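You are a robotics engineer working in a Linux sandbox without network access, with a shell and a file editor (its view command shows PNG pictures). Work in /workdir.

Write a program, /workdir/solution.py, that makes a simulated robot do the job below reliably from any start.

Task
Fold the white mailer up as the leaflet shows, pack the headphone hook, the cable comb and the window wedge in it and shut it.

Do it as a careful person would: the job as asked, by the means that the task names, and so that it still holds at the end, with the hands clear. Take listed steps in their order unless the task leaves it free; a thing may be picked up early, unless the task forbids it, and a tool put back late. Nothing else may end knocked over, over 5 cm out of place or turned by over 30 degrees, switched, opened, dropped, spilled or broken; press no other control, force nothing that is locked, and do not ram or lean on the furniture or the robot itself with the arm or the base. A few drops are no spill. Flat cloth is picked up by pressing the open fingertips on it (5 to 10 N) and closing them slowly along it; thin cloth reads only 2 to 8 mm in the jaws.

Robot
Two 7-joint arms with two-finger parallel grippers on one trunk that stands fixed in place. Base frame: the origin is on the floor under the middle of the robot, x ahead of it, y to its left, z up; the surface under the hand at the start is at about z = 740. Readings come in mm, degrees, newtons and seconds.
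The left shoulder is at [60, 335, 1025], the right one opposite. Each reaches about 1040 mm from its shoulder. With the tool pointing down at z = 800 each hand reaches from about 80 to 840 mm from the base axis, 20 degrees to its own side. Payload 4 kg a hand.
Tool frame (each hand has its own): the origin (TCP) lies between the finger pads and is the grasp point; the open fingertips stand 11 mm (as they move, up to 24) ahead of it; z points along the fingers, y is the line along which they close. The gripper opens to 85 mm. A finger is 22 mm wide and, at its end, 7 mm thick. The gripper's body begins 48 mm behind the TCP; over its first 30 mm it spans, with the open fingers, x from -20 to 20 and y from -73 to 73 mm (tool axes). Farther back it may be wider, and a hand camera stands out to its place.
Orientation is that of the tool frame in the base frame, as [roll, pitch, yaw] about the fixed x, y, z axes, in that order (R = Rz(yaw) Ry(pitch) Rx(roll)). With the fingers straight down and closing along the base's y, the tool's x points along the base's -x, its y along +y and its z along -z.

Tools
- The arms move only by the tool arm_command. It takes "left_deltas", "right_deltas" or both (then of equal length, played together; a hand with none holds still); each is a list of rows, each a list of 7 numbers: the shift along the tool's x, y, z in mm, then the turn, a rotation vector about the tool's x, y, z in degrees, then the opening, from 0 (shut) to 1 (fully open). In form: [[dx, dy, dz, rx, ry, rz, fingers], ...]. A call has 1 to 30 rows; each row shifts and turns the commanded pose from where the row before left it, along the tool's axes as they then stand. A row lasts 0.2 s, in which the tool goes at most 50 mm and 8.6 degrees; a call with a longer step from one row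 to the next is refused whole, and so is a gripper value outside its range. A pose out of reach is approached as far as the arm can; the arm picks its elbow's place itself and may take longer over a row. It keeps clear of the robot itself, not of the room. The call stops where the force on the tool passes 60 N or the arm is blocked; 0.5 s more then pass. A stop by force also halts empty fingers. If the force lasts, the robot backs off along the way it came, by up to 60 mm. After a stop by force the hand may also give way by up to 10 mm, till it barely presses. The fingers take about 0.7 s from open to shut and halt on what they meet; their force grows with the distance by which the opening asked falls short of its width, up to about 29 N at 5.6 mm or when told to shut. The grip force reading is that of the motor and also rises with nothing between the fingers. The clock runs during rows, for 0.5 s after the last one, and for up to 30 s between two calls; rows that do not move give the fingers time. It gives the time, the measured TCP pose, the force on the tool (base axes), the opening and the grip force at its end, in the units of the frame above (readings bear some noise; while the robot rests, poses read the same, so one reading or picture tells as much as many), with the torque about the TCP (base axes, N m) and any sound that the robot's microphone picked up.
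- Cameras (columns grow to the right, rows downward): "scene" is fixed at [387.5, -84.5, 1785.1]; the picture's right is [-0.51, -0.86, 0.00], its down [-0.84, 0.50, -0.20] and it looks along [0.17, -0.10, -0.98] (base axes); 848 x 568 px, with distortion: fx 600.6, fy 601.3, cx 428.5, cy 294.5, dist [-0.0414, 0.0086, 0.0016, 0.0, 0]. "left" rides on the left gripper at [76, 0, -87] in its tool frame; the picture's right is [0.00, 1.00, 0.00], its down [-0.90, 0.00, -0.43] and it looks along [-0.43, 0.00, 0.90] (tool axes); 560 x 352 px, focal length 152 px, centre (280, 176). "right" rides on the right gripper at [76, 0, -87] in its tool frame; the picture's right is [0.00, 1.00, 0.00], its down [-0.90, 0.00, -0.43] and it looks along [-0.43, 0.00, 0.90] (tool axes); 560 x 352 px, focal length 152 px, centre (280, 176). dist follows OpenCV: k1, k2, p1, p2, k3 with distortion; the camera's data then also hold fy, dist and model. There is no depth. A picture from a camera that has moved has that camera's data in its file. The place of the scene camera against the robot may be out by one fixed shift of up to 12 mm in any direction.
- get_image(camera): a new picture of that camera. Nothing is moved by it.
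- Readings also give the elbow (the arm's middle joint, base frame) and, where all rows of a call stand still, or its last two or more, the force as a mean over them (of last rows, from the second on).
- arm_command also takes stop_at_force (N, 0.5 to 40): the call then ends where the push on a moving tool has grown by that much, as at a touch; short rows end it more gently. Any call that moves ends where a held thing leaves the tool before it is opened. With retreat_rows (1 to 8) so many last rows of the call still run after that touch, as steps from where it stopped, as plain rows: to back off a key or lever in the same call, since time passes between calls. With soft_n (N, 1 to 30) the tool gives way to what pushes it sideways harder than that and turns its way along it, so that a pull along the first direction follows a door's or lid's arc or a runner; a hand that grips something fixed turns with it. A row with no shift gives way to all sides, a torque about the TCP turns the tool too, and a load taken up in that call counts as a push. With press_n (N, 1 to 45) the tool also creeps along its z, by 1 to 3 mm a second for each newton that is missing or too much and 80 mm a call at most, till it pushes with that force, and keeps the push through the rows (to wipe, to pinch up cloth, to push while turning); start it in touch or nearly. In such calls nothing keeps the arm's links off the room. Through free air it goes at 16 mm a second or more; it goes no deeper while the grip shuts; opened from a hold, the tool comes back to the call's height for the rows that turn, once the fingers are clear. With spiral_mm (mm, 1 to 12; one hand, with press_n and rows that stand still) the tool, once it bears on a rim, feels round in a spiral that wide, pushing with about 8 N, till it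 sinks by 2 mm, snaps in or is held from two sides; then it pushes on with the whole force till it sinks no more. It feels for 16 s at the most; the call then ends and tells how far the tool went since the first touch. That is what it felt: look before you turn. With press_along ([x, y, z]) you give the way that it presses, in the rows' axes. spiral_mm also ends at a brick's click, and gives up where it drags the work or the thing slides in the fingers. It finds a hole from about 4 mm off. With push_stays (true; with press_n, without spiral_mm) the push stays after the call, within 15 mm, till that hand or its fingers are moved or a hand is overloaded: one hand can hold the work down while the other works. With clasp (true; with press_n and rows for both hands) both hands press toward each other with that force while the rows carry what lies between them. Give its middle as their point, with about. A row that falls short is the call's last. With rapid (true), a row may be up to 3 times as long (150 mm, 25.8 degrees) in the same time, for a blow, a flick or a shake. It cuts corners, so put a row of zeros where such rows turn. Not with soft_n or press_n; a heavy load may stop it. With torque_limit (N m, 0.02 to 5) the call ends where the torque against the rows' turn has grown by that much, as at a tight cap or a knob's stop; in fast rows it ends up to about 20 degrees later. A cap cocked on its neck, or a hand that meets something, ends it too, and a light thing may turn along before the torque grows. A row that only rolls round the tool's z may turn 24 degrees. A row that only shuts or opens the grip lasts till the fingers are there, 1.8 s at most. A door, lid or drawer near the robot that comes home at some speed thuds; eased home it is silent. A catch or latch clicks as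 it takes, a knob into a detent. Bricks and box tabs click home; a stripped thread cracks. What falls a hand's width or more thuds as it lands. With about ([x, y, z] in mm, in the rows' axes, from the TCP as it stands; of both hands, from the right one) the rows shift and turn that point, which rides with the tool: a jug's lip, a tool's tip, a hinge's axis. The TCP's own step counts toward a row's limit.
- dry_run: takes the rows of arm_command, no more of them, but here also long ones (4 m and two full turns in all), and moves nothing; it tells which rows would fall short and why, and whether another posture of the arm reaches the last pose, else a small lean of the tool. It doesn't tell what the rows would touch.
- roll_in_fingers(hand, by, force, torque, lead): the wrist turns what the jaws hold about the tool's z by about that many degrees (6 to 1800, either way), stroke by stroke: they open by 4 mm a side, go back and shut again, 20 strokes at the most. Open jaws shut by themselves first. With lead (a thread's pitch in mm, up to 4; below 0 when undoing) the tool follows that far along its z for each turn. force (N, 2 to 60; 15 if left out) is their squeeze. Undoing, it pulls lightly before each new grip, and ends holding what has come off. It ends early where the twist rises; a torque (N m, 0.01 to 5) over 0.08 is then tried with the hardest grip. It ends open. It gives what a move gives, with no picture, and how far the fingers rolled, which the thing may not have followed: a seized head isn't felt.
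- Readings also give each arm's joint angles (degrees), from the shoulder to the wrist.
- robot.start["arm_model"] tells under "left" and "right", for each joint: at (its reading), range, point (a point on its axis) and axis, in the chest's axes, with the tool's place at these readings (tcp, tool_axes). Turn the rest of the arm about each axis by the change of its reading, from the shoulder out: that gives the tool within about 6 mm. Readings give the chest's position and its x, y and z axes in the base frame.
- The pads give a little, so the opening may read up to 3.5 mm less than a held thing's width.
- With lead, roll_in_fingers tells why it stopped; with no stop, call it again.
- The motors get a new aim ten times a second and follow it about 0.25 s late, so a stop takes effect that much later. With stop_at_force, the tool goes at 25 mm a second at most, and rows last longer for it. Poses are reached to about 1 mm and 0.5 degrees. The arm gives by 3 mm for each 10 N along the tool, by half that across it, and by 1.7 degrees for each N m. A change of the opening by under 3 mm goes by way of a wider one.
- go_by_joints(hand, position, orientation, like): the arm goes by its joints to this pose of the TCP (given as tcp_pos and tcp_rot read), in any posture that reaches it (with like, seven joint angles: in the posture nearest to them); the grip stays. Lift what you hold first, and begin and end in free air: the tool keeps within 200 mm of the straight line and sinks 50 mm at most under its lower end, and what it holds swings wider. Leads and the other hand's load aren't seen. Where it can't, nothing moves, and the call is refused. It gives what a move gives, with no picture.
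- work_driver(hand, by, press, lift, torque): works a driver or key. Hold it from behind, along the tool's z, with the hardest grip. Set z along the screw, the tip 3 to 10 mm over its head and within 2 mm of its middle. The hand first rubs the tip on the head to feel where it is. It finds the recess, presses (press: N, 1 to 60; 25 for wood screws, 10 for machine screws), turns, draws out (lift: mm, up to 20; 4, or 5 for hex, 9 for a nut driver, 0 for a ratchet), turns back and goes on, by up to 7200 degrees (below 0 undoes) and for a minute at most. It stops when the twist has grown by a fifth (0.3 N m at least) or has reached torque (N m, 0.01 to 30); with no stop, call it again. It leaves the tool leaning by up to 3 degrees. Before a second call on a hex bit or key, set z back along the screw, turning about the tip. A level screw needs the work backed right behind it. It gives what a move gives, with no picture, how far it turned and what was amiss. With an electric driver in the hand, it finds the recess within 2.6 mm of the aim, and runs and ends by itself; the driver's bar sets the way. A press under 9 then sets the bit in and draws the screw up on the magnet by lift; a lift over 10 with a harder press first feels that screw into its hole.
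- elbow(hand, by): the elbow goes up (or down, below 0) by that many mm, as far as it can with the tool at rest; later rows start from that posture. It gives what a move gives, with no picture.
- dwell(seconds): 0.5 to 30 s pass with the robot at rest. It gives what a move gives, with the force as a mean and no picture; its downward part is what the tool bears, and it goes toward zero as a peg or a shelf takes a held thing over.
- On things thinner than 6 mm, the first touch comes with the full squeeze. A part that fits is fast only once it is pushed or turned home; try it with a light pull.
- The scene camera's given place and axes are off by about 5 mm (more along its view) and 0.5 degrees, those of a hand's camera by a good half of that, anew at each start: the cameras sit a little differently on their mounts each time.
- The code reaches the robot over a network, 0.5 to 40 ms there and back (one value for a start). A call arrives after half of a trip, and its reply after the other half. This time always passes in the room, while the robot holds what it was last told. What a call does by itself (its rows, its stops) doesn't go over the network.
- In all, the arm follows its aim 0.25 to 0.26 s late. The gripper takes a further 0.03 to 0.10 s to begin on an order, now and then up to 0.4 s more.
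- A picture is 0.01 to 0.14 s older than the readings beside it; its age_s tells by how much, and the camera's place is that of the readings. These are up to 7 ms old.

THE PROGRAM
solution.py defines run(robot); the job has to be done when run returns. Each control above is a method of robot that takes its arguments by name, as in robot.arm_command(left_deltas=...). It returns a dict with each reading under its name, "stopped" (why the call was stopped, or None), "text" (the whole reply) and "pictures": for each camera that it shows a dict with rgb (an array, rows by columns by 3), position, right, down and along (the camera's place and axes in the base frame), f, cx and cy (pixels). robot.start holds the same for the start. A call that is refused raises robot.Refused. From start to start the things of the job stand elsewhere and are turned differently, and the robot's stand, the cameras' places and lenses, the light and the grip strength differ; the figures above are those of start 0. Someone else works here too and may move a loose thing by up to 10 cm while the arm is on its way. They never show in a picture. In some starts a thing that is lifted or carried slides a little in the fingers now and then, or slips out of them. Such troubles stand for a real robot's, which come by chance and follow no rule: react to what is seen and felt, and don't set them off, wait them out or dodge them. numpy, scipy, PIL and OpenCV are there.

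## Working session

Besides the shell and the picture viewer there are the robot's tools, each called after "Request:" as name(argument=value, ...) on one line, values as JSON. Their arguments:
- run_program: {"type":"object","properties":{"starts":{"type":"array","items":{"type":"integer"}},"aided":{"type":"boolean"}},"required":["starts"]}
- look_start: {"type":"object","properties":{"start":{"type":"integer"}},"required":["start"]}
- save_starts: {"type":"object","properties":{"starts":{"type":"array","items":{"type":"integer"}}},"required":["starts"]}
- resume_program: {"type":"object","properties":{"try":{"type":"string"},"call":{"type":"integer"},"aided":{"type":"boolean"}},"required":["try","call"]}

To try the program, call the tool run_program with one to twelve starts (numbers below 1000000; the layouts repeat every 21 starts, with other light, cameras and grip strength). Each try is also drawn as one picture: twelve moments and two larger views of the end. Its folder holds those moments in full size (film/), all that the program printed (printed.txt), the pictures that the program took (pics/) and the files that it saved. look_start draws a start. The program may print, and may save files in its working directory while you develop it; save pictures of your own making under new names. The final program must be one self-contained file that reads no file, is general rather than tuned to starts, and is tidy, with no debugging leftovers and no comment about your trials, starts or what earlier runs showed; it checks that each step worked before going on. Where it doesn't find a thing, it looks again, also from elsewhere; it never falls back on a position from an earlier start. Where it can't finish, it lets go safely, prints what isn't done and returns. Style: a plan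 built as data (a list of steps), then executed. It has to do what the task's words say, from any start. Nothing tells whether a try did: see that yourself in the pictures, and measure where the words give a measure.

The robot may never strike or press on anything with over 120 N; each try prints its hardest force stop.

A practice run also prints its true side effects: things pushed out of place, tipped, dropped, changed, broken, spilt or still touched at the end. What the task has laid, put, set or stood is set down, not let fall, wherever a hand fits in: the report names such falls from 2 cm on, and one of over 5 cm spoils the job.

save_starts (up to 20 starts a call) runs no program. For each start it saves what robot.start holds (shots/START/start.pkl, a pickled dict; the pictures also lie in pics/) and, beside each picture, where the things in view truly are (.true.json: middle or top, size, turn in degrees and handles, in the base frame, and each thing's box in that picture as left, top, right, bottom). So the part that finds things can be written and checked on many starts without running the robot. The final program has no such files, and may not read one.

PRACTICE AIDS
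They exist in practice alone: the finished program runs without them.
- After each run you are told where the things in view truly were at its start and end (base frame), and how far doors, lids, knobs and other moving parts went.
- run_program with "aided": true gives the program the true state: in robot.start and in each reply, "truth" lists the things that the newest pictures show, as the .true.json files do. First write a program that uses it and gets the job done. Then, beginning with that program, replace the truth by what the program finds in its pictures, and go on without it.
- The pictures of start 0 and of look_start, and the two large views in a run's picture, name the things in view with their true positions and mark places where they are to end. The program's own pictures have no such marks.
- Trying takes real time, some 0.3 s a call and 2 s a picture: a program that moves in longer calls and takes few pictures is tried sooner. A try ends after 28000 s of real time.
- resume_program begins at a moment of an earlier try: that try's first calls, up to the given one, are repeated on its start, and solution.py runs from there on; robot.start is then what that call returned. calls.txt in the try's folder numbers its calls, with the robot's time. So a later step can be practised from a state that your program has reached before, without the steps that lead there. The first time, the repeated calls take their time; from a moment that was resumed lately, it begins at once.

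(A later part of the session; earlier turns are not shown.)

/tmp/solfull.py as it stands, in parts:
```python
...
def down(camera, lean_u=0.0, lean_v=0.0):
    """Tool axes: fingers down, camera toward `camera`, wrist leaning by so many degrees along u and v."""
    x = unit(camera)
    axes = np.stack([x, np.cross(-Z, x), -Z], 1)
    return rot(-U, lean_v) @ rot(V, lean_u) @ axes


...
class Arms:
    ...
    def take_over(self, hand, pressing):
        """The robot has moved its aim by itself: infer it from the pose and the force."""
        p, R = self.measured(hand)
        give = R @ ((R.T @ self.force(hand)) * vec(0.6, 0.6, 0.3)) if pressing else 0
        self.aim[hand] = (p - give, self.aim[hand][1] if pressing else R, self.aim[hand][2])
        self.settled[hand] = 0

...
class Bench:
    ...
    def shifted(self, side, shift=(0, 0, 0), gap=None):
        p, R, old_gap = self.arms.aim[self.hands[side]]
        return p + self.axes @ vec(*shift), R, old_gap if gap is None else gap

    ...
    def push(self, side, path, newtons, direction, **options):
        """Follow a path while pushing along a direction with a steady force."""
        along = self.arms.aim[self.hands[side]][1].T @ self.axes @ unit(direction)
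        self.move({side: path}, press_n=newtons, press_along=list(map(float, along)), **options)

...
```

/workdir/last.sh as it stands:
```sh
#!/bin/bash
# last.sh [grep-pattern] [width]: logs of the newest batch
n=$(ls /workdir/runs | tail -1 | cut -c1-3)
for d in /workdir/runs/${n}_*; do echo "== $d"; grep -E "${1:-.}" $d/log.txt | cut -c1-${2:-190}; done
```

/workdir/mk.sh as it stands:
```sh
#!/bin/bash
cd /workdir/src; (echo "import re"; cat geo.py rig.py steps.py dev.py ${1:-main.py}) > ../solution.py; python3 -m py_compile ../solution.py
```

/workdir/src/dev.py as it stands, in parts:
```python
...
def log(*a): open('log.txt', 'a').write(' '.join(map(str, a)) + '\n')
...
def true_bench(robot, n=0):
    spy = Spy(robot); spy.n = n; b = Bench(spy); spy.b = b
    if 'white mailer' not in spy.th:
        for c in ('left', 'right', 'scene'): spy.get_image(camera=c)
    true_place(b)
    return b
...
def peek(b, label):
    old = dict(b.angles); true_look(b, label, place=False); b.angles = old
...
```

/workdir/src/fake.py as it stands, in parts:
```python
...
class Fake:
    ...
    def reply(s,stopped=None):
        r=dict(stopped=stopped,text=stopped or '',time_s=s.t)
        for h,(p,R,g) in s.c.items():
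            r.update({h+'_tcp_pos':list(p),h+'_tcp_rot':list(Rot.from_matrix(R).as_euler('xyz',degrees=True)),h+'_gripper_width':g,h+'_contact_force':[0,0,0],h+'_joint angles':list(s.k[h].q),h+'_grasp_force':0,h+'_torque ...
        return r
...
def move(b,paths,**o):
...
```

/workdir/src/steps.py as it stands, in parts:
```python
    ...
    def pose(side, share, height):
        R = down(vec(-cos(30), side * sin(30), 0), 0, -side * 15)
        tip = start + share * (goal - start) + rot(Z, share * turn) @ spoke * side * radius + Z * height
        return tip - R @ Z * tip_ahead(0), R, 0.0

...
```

View /workdir/tmp/o.png

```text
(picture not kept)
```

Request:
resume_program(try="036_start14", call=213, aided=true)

```text
start 14: the program ran to its end; ended at 273 s after 21 calls; force stops 0; side effects: od mailer front is still touched; od mailer right roll is still touched; picture: runs/037_start14/film.png
truly, at the start (base frame, mm): white mailer middle [574.0, -22.0, 741.0], turned -93.0 degrees; headphone hook middle [887.0, -226.0, 748.0], turned 110.0 degrees; white mailer inside top [578.0, -23.0, 743.0], turned -93.0 degrees; cable comb middle [852.0, 176.0, 748.0], turned -141.0 degrees; window wedge middle [709.0, -256.0, 748.0], turned -105.0 degrees; white mailer right inner wall middle [564.0, -216.0, 741.0], turned to 0.0 degrees (shut 90.0, open 0.0); white mailer right wall top middle [566.0, -182.0, 741.0], turned to 0.0 degrees (shut 90.0, open 0.0); white mailer left inner wall middle [585.0, 171.0, 741.0], turned to 0.0 degrees (shut 90.0, open 0.0); white mailer left wall top middle [583.0, 137.0, 741.0], turned to 0.0 degrees (shut 90.0, open 0.0); white mailer left front ear middle [494.0, 97.0, 741.0], turned to -0.0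 degrees (shut 90.0, open 0.0); white mailer left outer wall middle [581.0, 102.0, 741.0], turned to -0.0 degrees (shut 90.0, open 0.0); white mailer right outer wall middle [567.0, -147.0, 741.0], turned to -0.0 degrees (shut 90.0, open 0.0); white mailer right front ear middle [481.0, -132.0, 741.0], turned to -0.0 degrees (shut 90.0, open 0.0); white mailer right back ear middle [655.0, -142.0, 741.0], turned to 0.0 degrees (shut 90.0, open 0.0); white mailer left back ear middle [667.0, 88.0, 741.0], turned to 0.0 degrees (shut 90.0, open 0.0); white mailer front wall middle [487.0, -18.0, 741.0], turned to -0.0 degrees (shut 90.0, open 0.0)
truly, at the end (base frame, mm): white mailer middle [571.0, -15.0, 741.0], turned -89.0 degrees; headphone hook middle [887.0, -226.0, 748.0], turned 110.0 degrees; white mailer inside top [575.0, -15.0, 743.0], turned -89.0 degrees; cable comb middle [852.0, 176.0, 748.0], turned -141.0 degrees; window wedge middle [709.0, -256.0, 748.0], turned -105.0 degrees; white mailer right back ear middle [606.0, -105.0, 773.0], turned to 89.5 degrees (shut 90.0, open 0.0); white mailer right outer wall middle [572.0, -109.0, 773.0], turned to 89.6 degrees (shut 90.0, open 0.0); white mailer right inner wall middle [572.0, -102.0, 775.0], turned to 99.3 degrees (shut 90.0, open 0.0); white mailer right wall top middle [572.0, -106.0, 805.0], turned to 79.9 degrees (shut 90.0, open 0.0); white mailer left front ear middle [538.0, 74.0, 772.0], turned to 91.0 degrees (shut 90.0, open 0.0); white mailer right front ear middle [540.0, -106.0, 772.0], turned to 89.5 degrees (shut 90.0, open 0.0); white mailer front wall middle [514.0, -16.0, 773.0], turned to 89.4 degrees (shut 90.0, open 0.0); white mailer left outer wall middle [570.0, 100.0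, 765.0], turned to 47.1 degrees (shut 90.0, open 0.0); white mailer right lid wing middle [625.0, -120.0, 859.0], turned to 1.3 degrees (shut 90.0, open 0.0); white mailer back wall middle [630.0, -15.0, 773.0], turned to 86.2 degrees (shut 90.0, open 0.0); white mailer left back ear middle [604.0, 75.0, 773.0], turned to 91.0 degrees (shut 90.0, open 0.0)
truly, parts that move: white mailer right inner wall turns from 90 (shut) to 0 (open) degrees: 0 at the start, 0 to 121.6 on the way, 99.3 at the end; white mailer right wall top turns from 90 (shut) to 0 (open) degrees: 0 at the start, 0 to 81.5 on the way, 79.9 at the end; white mailer left inner wall turns from 90 (shut) to 0 (open) degrees: 0 at the start, 0 to 0 on the way, 0 at the end; white mailer left wall top turns from 90 (shut) to 0 (open) degrees: 0 at the start, 0 to 0 on the way, 0 at the end; white mailer left front ear turns from 90 (shut) to 0 (open) degrees: -0 at the start, -0 to 91 on the way, 91 at the end; white mailer left outer wall turns from 90 (shut) to 0 (open) degrees: -0 at the start, -0 to 47.1 on the way, 47.1 at the end; white mailer right outer wall turns from 90 (shut) to 0 (open) degrees: -0 at the start, -0 to 90.4 on the way, 89.6 at the end; white mailer right front ear turns from 90 (shut) to 0 (open) degrees: -0 at the start, -0 to 90 on the way, 89.5 at the end
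```

```bash
cd /workdir; ./last.sh . 200 | sed 's/feL=91 beL=91 oL=47//'
```

```text
== /workdir/runs/037_start14
214 run t=265 |+ [89.8 31.7 14.4] e[ 1.8 -0.3 8.9] F[ 2.1 -6.8 24.7] g10
216 LOOK squeezed F=89 B=86  feR=90 beR=90 oR=90 tR=69 iR=109 | [572.0, -15.0, 741.0] -89.0 0  ? (6s)
217 run t=266 |+ [90.3 31.7 14.5] e[ 2.3 -0.2 14. ] F[ 3.3 -8.8 31.2] g10
219 LOOK more F=89 B=86  feR=90 beR=90 oR=90 tR=70 iR=110 | [571.0, -15.0, 741.0] -89.0 0  ? (14s)
220 run t=268 |+ [90.2 32. 14.1] e[ 2.2 -0. 18.6] F[ 4.1 -11.1 39.6] g10
222 LOOK more F=89 B=86  feR=90 beR=90 oR=90 tR=74 iR=106 | [571.0, -15.0, 741.0] -89.0 0  ? (22s)
223 run t=269 |+ [89.9 32.3 13.4] e[ 2. 0.3 22.9] F[ 6.2 -13. 48. ] g10 heard: click, click
225 LOOK more F=89 B=86  feR=90 beR=90 oR=90 tR=82 iR=99 | [571.0, -15.0, 741.0] -89.0 0  ? (31s)
226 run t=271 |+ [90.9 31.2 14. ] e[ 2.8 -0.6 23.6] F[-0.8 -0.1 2.1] g12
228 LOOK loose F=89 B=86  feR=90 beR=90 oR=90 tR=81 iR=98 | [571.0, -15.0, 741.0] -89.0 0  ? (42s)
229 run t=272 |+ [90.7 31.1 14. ] e[ 2.7 -0.7 23.6] F[ 0.4 -0.3 2. ] g9
231 LOOK squeezed F=89 B=86  feR=90 beR=90 oR=90 tR=81 iR=99 | [571.0, -15.0, 742.0] -89.0 0  ? (50s)
232 run t=273 |+ [90.8 28.9 16.7] e[ 2.9 -1. 23.7] F[-0.5 -0.8 1.5] g49
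234 LOOK open F=89 B=86  feR=90 beR=90 oR=90 tR=80 iR=99 | [571.0, -15.0, 741.0] -89.0 0  ? (59s)
```

```bash
cd /workdir; cat > src/m2.py <<'EOF'


def run(robot):
    b = true_bench(robot, 198)
    try:
        b.arms.take_over('right', True); b.arms.take_over('left', True)
        s = 1
        ax = down(-V, 0, -33)
        b.move({s: [b.pose((90.3, 41, 20), ax, 12), b.pose((90.3, 41, 12), ax, 12)]}, step=5); b.peek('leaned')
        b.move({s: [b.shifted(s, gap=6)]}); b.peek('squeezed')
        for n in (15, 22, 28, 34, 40, 45):
            b.push(s, [b.shifted(s)] * 6, n, -Z, push_stays=True); heard = 'click' in b.arms.reply['text']; b.peek(f'{n}')
            if heard: break
        b.move({s: [b.shifted(s, gap=30)] * 2}); b.peek('open')
    except Exception:
        log(traceback.format_exc()[-400:])
EOF
./mk.sh m2.py
```

```text
(no output)
```

Request:
resume_program(try="035_start14", call=198, aided=true)

```text
start 14: the program ran to its end; ended at 270 s after 21 calls; force stops 0; side effects: od mailer front is still touched; od mailer right roll is still touched; picture: runs/038_start14/film.png
truly, at the start (base frame, mm): white mailer middle [574.0, -22.0, 741.0], turned -93.0 degrees; headphone hook middle [887.0, -226.0, 748.0], turned 110.0 degrees; white mailer inside top [578.0, -23.0, 743.0], turned -93.0 degrees; cable comb middle [852.0, 176.0, 748.0], turned -141.0 degrees; window wedge middle [709.0, -256.0, 748.0], turned -105.0 degrees; white mailer right inner wall middle [564.0, -216.0, 741.0], turned to 0.0 degrees (shut 90.0, open 0.0); white mailer right wall top middle [566.0, -182.0, 741.0], turned to 0.0 degrees (shut 90.0, open 0.0); white mailer left inner wall middle [585.0, 171.0, 741.0], turned to 0.0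 degrees (shut 90.0, open 0.0); white mailer left wall top middle [583.0, 137.0, 741.0], turned to 0.0 degrees (shut 90.0, open 0.0); white mailer left front ear middle [494.0, 97.0, 741.0], turned to -0.0 degrees (shut 90.0, open 0.0); white mailer left outer wall middle [581.0, 102.0, 741.0], turned to -0.0 degrees (shut 90.0, open 0.0); white mailer right outer wall middle [567.0, -147.0, 741.0], turned to -0.0 degrees (shut 90.0, open 0.0); white mailer right front ear middle [481.0, -132.0, 741.0], turned to -0.0 degrees (shut 90.0, open 0.0); white mailer right back ear middle [655.0, -142.0, 741.0], turned to 0.0 degrees (shut 90.0, open 0.0); white mailer left back ear middle [667.0, 88.0, 741.0], turned to 0.0 degrees (shut 90.0, open 0.0); white mailer front wall middle [487.0, -18.0, 741.0], turned to -0.0 degrees (shut 90.0, open 0.0)
truly, at the end (base frame, mm): white mailer middle [572.0, -15.0, 741.0], turned -89.0 degrees; headphone hook middle [887.0, -226.0, 748.0], turned 110.0 degrees; white mailer inside top [576.0, -15.0, 743.0], turned -89.0 degrees; cable comb middle [852.0, 176.0, 748.0], turned -141.0 degrees; window wedge middle [709.0, -256.0, 748.0], turned -105.0 degrees; white mailer right back ear middle [607.0, -104.0, 773.0], turned to 90.1 degrees (shut 90.0, open 0.0); white mailer right inner wall middle [573.0, -101.0, 773.0], turned to 88.5 degrees (shut 90.0, open 0.0); white mailer right outer wall middle [573.0, -108.0, 773.0], turned to 90.4 degrees (shut 90.0, open 0.0); white mailer right wall top middle [573.0, -104.0, 804.0], turned to 91.9 degrees (shut 90.0, open 0.0); white mailer left front ear middle [538.0, 74.0, 772.0], turned to 91.0 degrees (shut 90.0, open 0.0); white mailer front wall middle [515.0, -16.0,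 773.0], turned to 89.3 degrees (shut 90.0, open 0.0); white mailer right front ear middle [541.0, -105.0, 772.0], turned to 90.1 degrees (shut 90.0, open 0.0); white mailer left outer wall middle [570.0, 100.0, 765.0], turned to 47.1 degrees (shut 90.0, open 0.0); white mailer right lid wing middle [626.0, -119.0, 859.0], turned to 1.3 degrees (shut 90.0, open 0.0); white mailer back wall middle [630.0, -14.0, 773.0], turned to 86.3 degrees (shut 90.0, open 0.0); white mailer left back ear middle [604.0, 75.0, 773.0], turned to 91.0 degrees (shut 90.0, open 0.0)
truly, parts that move: white mailer right inner wall turns from 90 (shut) to 0 (open) degrees: 0 at the start, 0 to 121.6 on the way, 88.5 at the end; white mailer right wall top turns from 90 (shut) to 0 (open) degrees: 0 at the start, 0 to 91.9 on the way, 91.9 at the end; white mailer left inner wall turns from 90 (shut) to 0 (open) degrees: 0 at the start, 0 to 0 on the way, 0 at the end; white mailer left wall top turns from 90 (shut) to 0 (open) degrees: 0 at the start, 0 to 0 on the way, 0 at the end; white mailer left front ear turns from 90 (shut) to 0 (open) degrees: -0 at the start, -0 to 91 on the way, 91 at the end; white mailer left outer wall turns from 90 (shut) to 0 (open) degrees: -0 at the start, -0 to 47.1 on the way, 47.1 at the end; white mailer right outer wall turns from 90 (shut) to 0 (open) degrees: -0 at the start, -0 to 90.4 on the way, 90.4 at the end; white mailer right front ear turns from 90 (shut) to 0 (open) degrees: -0 at the start, -0 to 90.1 on the way, 90.1 at the end
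```

```bash
cd /workdir; ./last.sh . 200 | sed 's/feL=91 beL=91 oL=47//'
```

```text
== /workdir/runs/038_start14
199 run t=261 |+ [89. 41.1 15. ] e[-1.3 -0. 3. ] F[ 0.2 -1.3 4.5] g13
201 LOOK leaned F=89 B=86  feR=90 beR=90 oR=90 tR=56 iR=121 | [572.0, -15.0, 741.0] -89.0 0  ? (12s)
202 run t=262 |+ [90.3 41.1 14.6] e[-0.2 -0. 2.6] F[ 0.4 -3.2 6.5] g9
204 LOOK squeezed F=89 B=86  feR=90 beR=90 oR=90 tR=59 iR=121 | [572.0, -15.0, 741.0] -89.0 0  ? (18s)
205 run t=264 |+ [90.3 41.2 14.5] e[-0.2 0.1 2.4] F[ 0.7 -5.9 14.7] g9
207 LOOK 15 F=89 B=86  feR=90 beR=90 oR=90 tR=60 iR=119 | [572.0, -15.0, 741.0] -89.0 0  ? (30s)
208 run t=266 |+ [90.2 41.4 14.3] e[ 0.4 -0.9 4.7] F[ 1.8 -6.6 21.4] g9
210 LOOK 22 F=89 B=86  feR=90 beR=90 oR=90 tR=61 iR=118 | [572.0, -15.0, 741.0] -89.0 0  ? (39s)
211 run t=267 |+ [90.1 41.7 13.3] e[ 1. -0.1 6.5] F[ 2.3 -8.1 26.8] g9
213 LOOK 28 F=89 B=86  feR=90 beR=90 oR=90 tR=70 iR=110 | [572.0, -15.0, 741.0] -89.0 0  ? (49s)
214 run t=269 |+ [90. 41.8 12.1] e[ 1.3 -0.3 8.2] F[ 4.1 -10.2 33.3] g10 heard: click, click
216 LOOK 34 F=89 B=86  feR=90 beR=90 oR=90 tR=81 iR=99 | [572.0, -15.0, 741.0] -89.0 0  ? (58s)
217 run t=270 |+ [88.1 41.1 11.1] e[ 0.9 -0.7 10.2] F[ 3.6 -8.4 31.1] g30
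219 LOOK open F=89 B=86  feR=90 beR=90 oR=90 tR=92 iR=88 | [572.0, -15.0, 741.0] -89.0 0  ? (67s)
```

```bash
cd /workdir; cat mk.sh; cat last.sh; wc -l src/*.py
```

```text
#!/bin/bash
cd /workdir/src; (echo "import re"; cat geo.py rig.py steps.py dev.py ${1:-main.py}) > ../solution.py; python3 -m py_compile ../solution.py
#!/bin/bash
# last.sh [grep-pattern] [width]: logs of the newest batch
n=$(ls /workdir/runs | tail -1 | cut -c1-3)
for d in /workdir/runs/${n}_*; do echo "== $d"; grep -E "${1:-.}" $d/log.txt | cut -c1-${2:-190}; done
   50 src/coll.py
   59 src/dev.py
   82 src/fake.py
  109 src/geo.py
   33 src/kin.py
   16 src/m2.py
   30 src/main.py
  174 src/rig.py
  319 src/steps.py
   25 src/t1.py
    3 src/t2.py
  900 total
```

```bash
cd /workdir; cat src/geo.py; cat src/rig.py
```

```text
import numpy as np
import cv2
from scipy.spatial.transform import Rotation as Rot

# ---------------------------------------------------------------- geometry
# The mailer's own frame: u to its right, v toward the lid, z up from the table.
U, V, Z = np.eye(3)
CARD = 3.0


def vec(*a):
    return np.array(a, float)


def sin(a):
    return np.sin(np.radians(a))


def cos(a):
    return np.cos(np.radians(a))


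def unit(v):
    return np.asarray(v, float) / np.linalg.norm(v)


def rot(axis, degrees):
    return Rot.from_rotvec(unit(axis) * np.radians(degrees)).as_matrix()


def span(a, b, step):
    return np.linspace(a, b, max(2, int(np.ceil(abs(b - a) / step)) + 1))


def down(camera, lean_u=0.0, lean_v=0.0):
    """Tool axes: fingers down, camera toward `camera`, wrist leaning by so many degrees along u and v."""
    x = unit(camera)
    axes = np.stack([x, np.cross(-Z, x), -Z], 1)
    return rot(-U, lean_v) @ rot(V, lean_u) @ axes


def both_halves(half):
    return half + [(-u, v) for u, v in half[::-1]]


def panel_table():
    """name: (parent, flat direction away from the crease, distance of the crease, flat outline)."""
    table = {
        'floor': (None, V, 0, both_halves([(93.2, -56.4), (93.2, 56.4)])),
        'front': ('floor', -V, 56.4, both_halves([(0, -109.4), (7, -112.4), (10, -119.4), (90, -119.4), (90, -56.4)])),
        'back': ('floor', V, 56.4, both_halves([(90, 56.4), (90, 119.4)])),
        'lid': ('back', V, 119.4, both_halves([(82, 119.4), (82, 228.7)])),
        'tuck': ('lid', V, 228.7, both_halves([(77.5, 228.7), (77.5, 263), (74.5, 274.5), (66, 283), (54.5, 286)])),
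    }
    ear = [(90, 59), (138, 59), (142, 63), (142, 102), (118, 116.4), (90, 118.4)]
    wing = [(82, 122.5), (93, 125), (103, 130.5), (113, 138.5), (123, 150.5), (136, 169.5), (136, 203.5), (82, 222.5)]
    for side, s in (('R', 1), ('L', -1)):
        for name, parent, crease, outline in (
                ('front ear', 'front', 90, [(u, -v) for u, v in ear]),
                ('back ear', 'back', 90, ear),
                ('outer', 'floor', 93.2, [(93.2, -58), (156.2, -58), (156.2, 58), (93.2, 58)]),
                ('top', 'outer ' + side, 156.2, [(156.2, -54), (163.1, -54), (163.1, 54), (156.2, 54)]),
                ('inner', 'top ' + side, 163.1, [(163.1, -54), (224.5, -51), (224.5, 51), (163.1, 54)]),
                ('wing', 'lid', 82, wing)):
            table[f'{name} {side}'] = (parent, s * U, crease, [(s * u, v) for u, v in outline])
    return {k: (p, out, d, np.array(o, float)) for k, (p, out, d, o) in table.items()}


PANELS = panel_table()


def placements(angles):
    """For each panel the rotation and shift that carry its flat points to where the angles put them."""
    placed = {'floor': (np.eye(3), np.zeros(3))}
    for name, (parent, out, crease, _) in PANELS.items():
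        if parent:
            turn, pivot = rot(np.cross(out, Z), angles.get(name, 0.0)), out * crease + Z * CARD / 2
            R, t = placed[parent]
            placed[name] = (R @ turn, R @ (pivot - turn @ pivot) + t)
    return placed


def spot(angles, panel, u, v, z=0.0):
    """Where the point (u, v, z) of the flat blank is; z = 0 is the face that ends up outside."""
    R, t = placements(angles)[panel]
    return R @ vec(u, v, z) + t


def tip_ahead(gap):
    """How far the fingertips stand ahead of the TCP at this opening (mm)."""
    return np.sqrt(57.5 ** 2 - (gap / 2 - 5.7) ** 2) - 33.0


def finger_points(gap):
    """Points on the fingers' outline, in tool axes, from the middle between the fingertips."""
    depth = np.arange(0, 57, 2.0)
    thick = np.interp(depth, [0, 2, 4, 19, 20, 47, 56], [3.5, 6, 6.5, 6.5, 14, 31, 36])
    wide = np.where(depth < 40, 11, 19.5)
    return np.array([(a * w, b * (gap / 2 + c * t), -d) for d, t, w in zip(depth, thick, wide)
                     for a in (-1, -0.5, 0, 0.5, 1) for b in (-1, 1) for c in (0, 0.5, 1)])


def against(angles, panel, u, v, axes):
    """Where the shut fingertips are when they bear on the panel's outer face near its flat point (u, v)."""
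    R, t = placements(angles)[panel]
    points = finger_points(0) @ axes.T @ R + vec(u, v, 0)
    outline = PANELS[panel][3].astype(np.float32)
    over = [p[2] for p in points if cv2.pointPolygonTest(outline, (p[0], p[1]), False) >= 0]
    return R @ vec(u, v, -max(over)) + t


# ---------------------------------------------------------------- moving the hands
HANDS = ('left', 'right')
WIDEST = 85.0
POSTURE = {'left': [-5, 25, -40, 82, 16, 80, 140], 'right': [-30, 33, -68, 87, 30, 82, 140]}


class GiveUp(Exception):
    """A step could not be done."""


def turn_between(a, b):
    return Rot.from_matrix(a.T @ b).as_rotvec()


class Arms:
    """Both hands. A pose is (TCP position, tool axes, gap) in the base frame."""

    def __init__(self, robot):
        self.robot, self.reply = robot, robot.start
        self.aim = {}
        for hand in HANDS:
            gap = self.gap(hand)
            self.aim[hand] = (*self.measured(hand), 0.0 if gap < 4 else min(gap, WIDEST))
        self.settled = dict.fromkeys(HANDS, 1)

    def measured(self, hand):
        return (vec(*self.reply[hand + '_tcp_pos']),
                Rot.from_euler('xyz', self.reply[hand + '_tcp_rot'], degrees=True).as_matrix())

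    def gap(self, hand):
        return self.reply[hand + '_gripper_width']

    def force(self, hand):
        return vec(*self.reply[hand + '_contact_force'])

    def cut_into_rows(self, paths, step):
        """The same number of short steps for each hand, through its poses."""
        rows, at = {hand: [] for hand in paths}, dict(self.aim)
        for i in range(max(map(len, paths.values()))):
            goal = {hand: path[min(i, len(path) - 1)] for hand, path in paths.items()}
            turns = {hand: turn_between(at[hand][1], goal[hand][1]) for hand in paths}
            count = max(1, *(int(np.ceil(max(np.linalg.norm(goal[hand][0] - at[hand][0]) / step,
                                             np.degrees(np.linalg.norm(turns[hand])) / 8.4))) for hand in paths))
            for hand in paths:
                (p, R, gap), (q, _, new_gap) = at[hand], goal[hand]
                rows[hand] += [(p + f * (q - p), R @ Rot.from_rotvec(f * turns[hand]).as_matrix(),
                                gap + f * (new_gap - gap)) for f in np.arange(1, count + 1) / count]
            at.update(goal)
        return rows

    def move(self, paths, step=40, free=False, **options):
        """Take hands through lists of poses. Returns whether a touch ended the move."""
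        rows = self.cut_into_rows(paths, step)
        while any(rows.values()):
            deltas = {}
            for hand in rows:
                deltas[hand + '_deltas'] = []
                for q, Q, gap in rows[hand][:30]:
                    p, R, _ = self.aim[hand]
                    deltas[hand + '_deltas'].append(
                        [*map(float, R.T @ (q - p)), *map(float, np.degrees(turn_between(R, Q))), gap / WIDEST])
                    self.aim[hand] = (q, Q, gap)
            self.reply = self.robot.arm_command(**deltas, **options)
            text, stopped = self.reply['text'], self.reply['stopped']
            short = 'out of reach' in text
            if stopped or short or 'press_n' in options:
                for hand in rows:
                    self.take_over(hand, pressing=not (stopped or short))
            if short:
                raise GiveUp('a pose is out of reach')
            done = 30
            if stopped:
                if 'left the tool' not in text:
                    if 'stop_at_force' in options:
                        return True
                    raise GiveUp('the hand met something: ' + str(stopped))
                done = int(re.search(r'row (\d+)', text).group(1))
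                rest = {hand: rows[hand][min(done, len(rows[hand]) - 1):] for hand in rows}
                rows, done = self.cut_into_rows(rest, step), 0
            rows = {hand: rows[hand][done:] for hand in rows}
        if free:
            for hand in paths:
                self.trim(hand)
        return False

    def take_over(self, hand, pressing):
        """The robot has moved its aim by itself: infer it from the pose and the force."""
        p, R = self.measured(hand)
        give = R @ ((R.T @ self.force(hand)) * vec(0.6, 0.6, 0.3)) if pressing else 0
        self.aim[hand] = (p - give, self.aim[hand][1] if pressing else R, self.aim[hand][2])
        self.settled[hand] = 0

    def trim(self, hand):
        """In free air the hand stands at its aim, give or take the servo's error."""
        self.settled[hand] += 1
        share = max(0.25, 1 / self.settled[hand])
        (p, R), (q, Q, gap) = self.measured(hand), self.aim[hand]
        self.aim[hand] = (q + share * (p - q), Q @ Rot.from_rotvec(share * turn_between(Q, R)).as_matrix(), gap)

    def untwist(self, hand):
        """Put the arm in its posture with the elbow out and the wrist free to turn inward."""
        if self.reply[hand + '_joint angles'][6] > 0:
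            return
        self.reply = self.robot.go_by_joints(hand=hand, position=self.reply[hand + '_tcp_pos'],
                                             orientation=self.reply[hand + '_tcp_rot'], like=POSTURE[hand])
        self.take_over(hand, pressing=False)

    def swing(self, hand, goal):
        """Poses up to the goal that turn about the vertical the way the wrist allows."""
        sense = 1 if hand == 'right' else -1

        def heading_and_lean(R):
            axis = np.cross(-Z, R[:, 2])
            lean = axis * np.arccos(np.clip(-R[2, 2], -1, 1)) / max(np.linalg.norm(axis), 1e-9)
            x = Rot.from_rotvec(-lean).apply(R[:, 0])
            return (sense * np.degrees(np.arctan2(x[1], -x[0])) + 70) % 360 - 70, lean

        (p, R, _), (q, Q, gap) = self.aim[hand], goal
        (a, lean_a), (b, lean_b) = heading_and_lean(R), heading_and_lean(Q)
        poses = []
        for f in np.linspace(0, 1, 7)[1:] if abs(b - a) > 100 else [1.0]:
            heading = sense * (a + f * (b - a))
            lean = Rot.from_rotvec(lean_a + f * (lean_b - lean_a)).as_matrix()
            poses.append((p + f * (q - p), lean @ down(vec(-cos(heading), sin(heading), 0)), gap))
        return poses


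class Bench:
    """The hands, named by the side of the mailer that they work on (+1, -1) and moved in its frame."""

    def __init__(self, robot):
        self.robot, self.arms = robot, Arms(robot)
        self.origin, self.axes, self.angles = np.zeros(3), np.eye(3), {}
        self.hands = {1: 'right', -1: 'left'}

    def pose(self, tip, axes, gap=0.0, at=(0, 0, 0)):
        """The pose that puts the fingertips' middle, or the point `at` from it in tool axes, at `tip`."""
        R = self.axes @ axes
        return self.origin + self.axes @ vec(*tip) - R @ (Z * tip_ahead(gap) + vec(*at)), R, gap

    def shifted(self, side, shift=(0, 0, 0), gap=None):
        p, R, old_gap = self.arms.aim[self.hands[side]]
        return p + self.axes @ vec(*shift), R, old_gap if gap is None else gap

    def tip(self, side, at=(0, 0, 0)):
        hand = self.hands[side]
        p, R = self.arms.measured(hand)
        return self.axes.T @ (p + R @ (Z * tip_ahead(self.arms.gap(hand)) + vec(*at)) - self.origin)

    def force(self, side):
        return self.axes.T @ self.arms.force(self.hands[side])

    def move(self, paths, **options):
        return self.arms.move({self.hands[side]: path for side, path in paths.items()}, **options)

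    def travel(self, goals):
        self.move({side: self.arms.swing(self.hands[side], goal) for side, goal in goals.items()}, step=48, free=True)

    def push(self, side, path, newtons, direction, **options):
        """Follow a path while pushing along a direction with a steady force."""
        along = self.arms.aim[self.hands[side]][1].T @ self.axes @ unit(direction)
        self.move({side: path}, press_n=newtons, press_along=list(map(float, along)), **options)

    def touch_down(self, side, reach=16):
        if not self.move({side: [self.shifted(side, -Z * reach)]}, step=3, stop_at_force=4):
            raise GiveUp('nothing is under the fingers')

    def hold_down(self, side, newtons=25, brace=0):
        """Press on the card and keep pressing; `brace` newtons of pull toward the front meet a push that is to come."""
        self.push(side, [self.shifted(side)] * 6, newtons, -Z, push_stays=True)
        if brace:
            self.push(side, [self.shifted(side, V * (self.force(side)[1] - brace) / 1.6)] * 2, newtons, -Z, step=4, push_stays=True)
```

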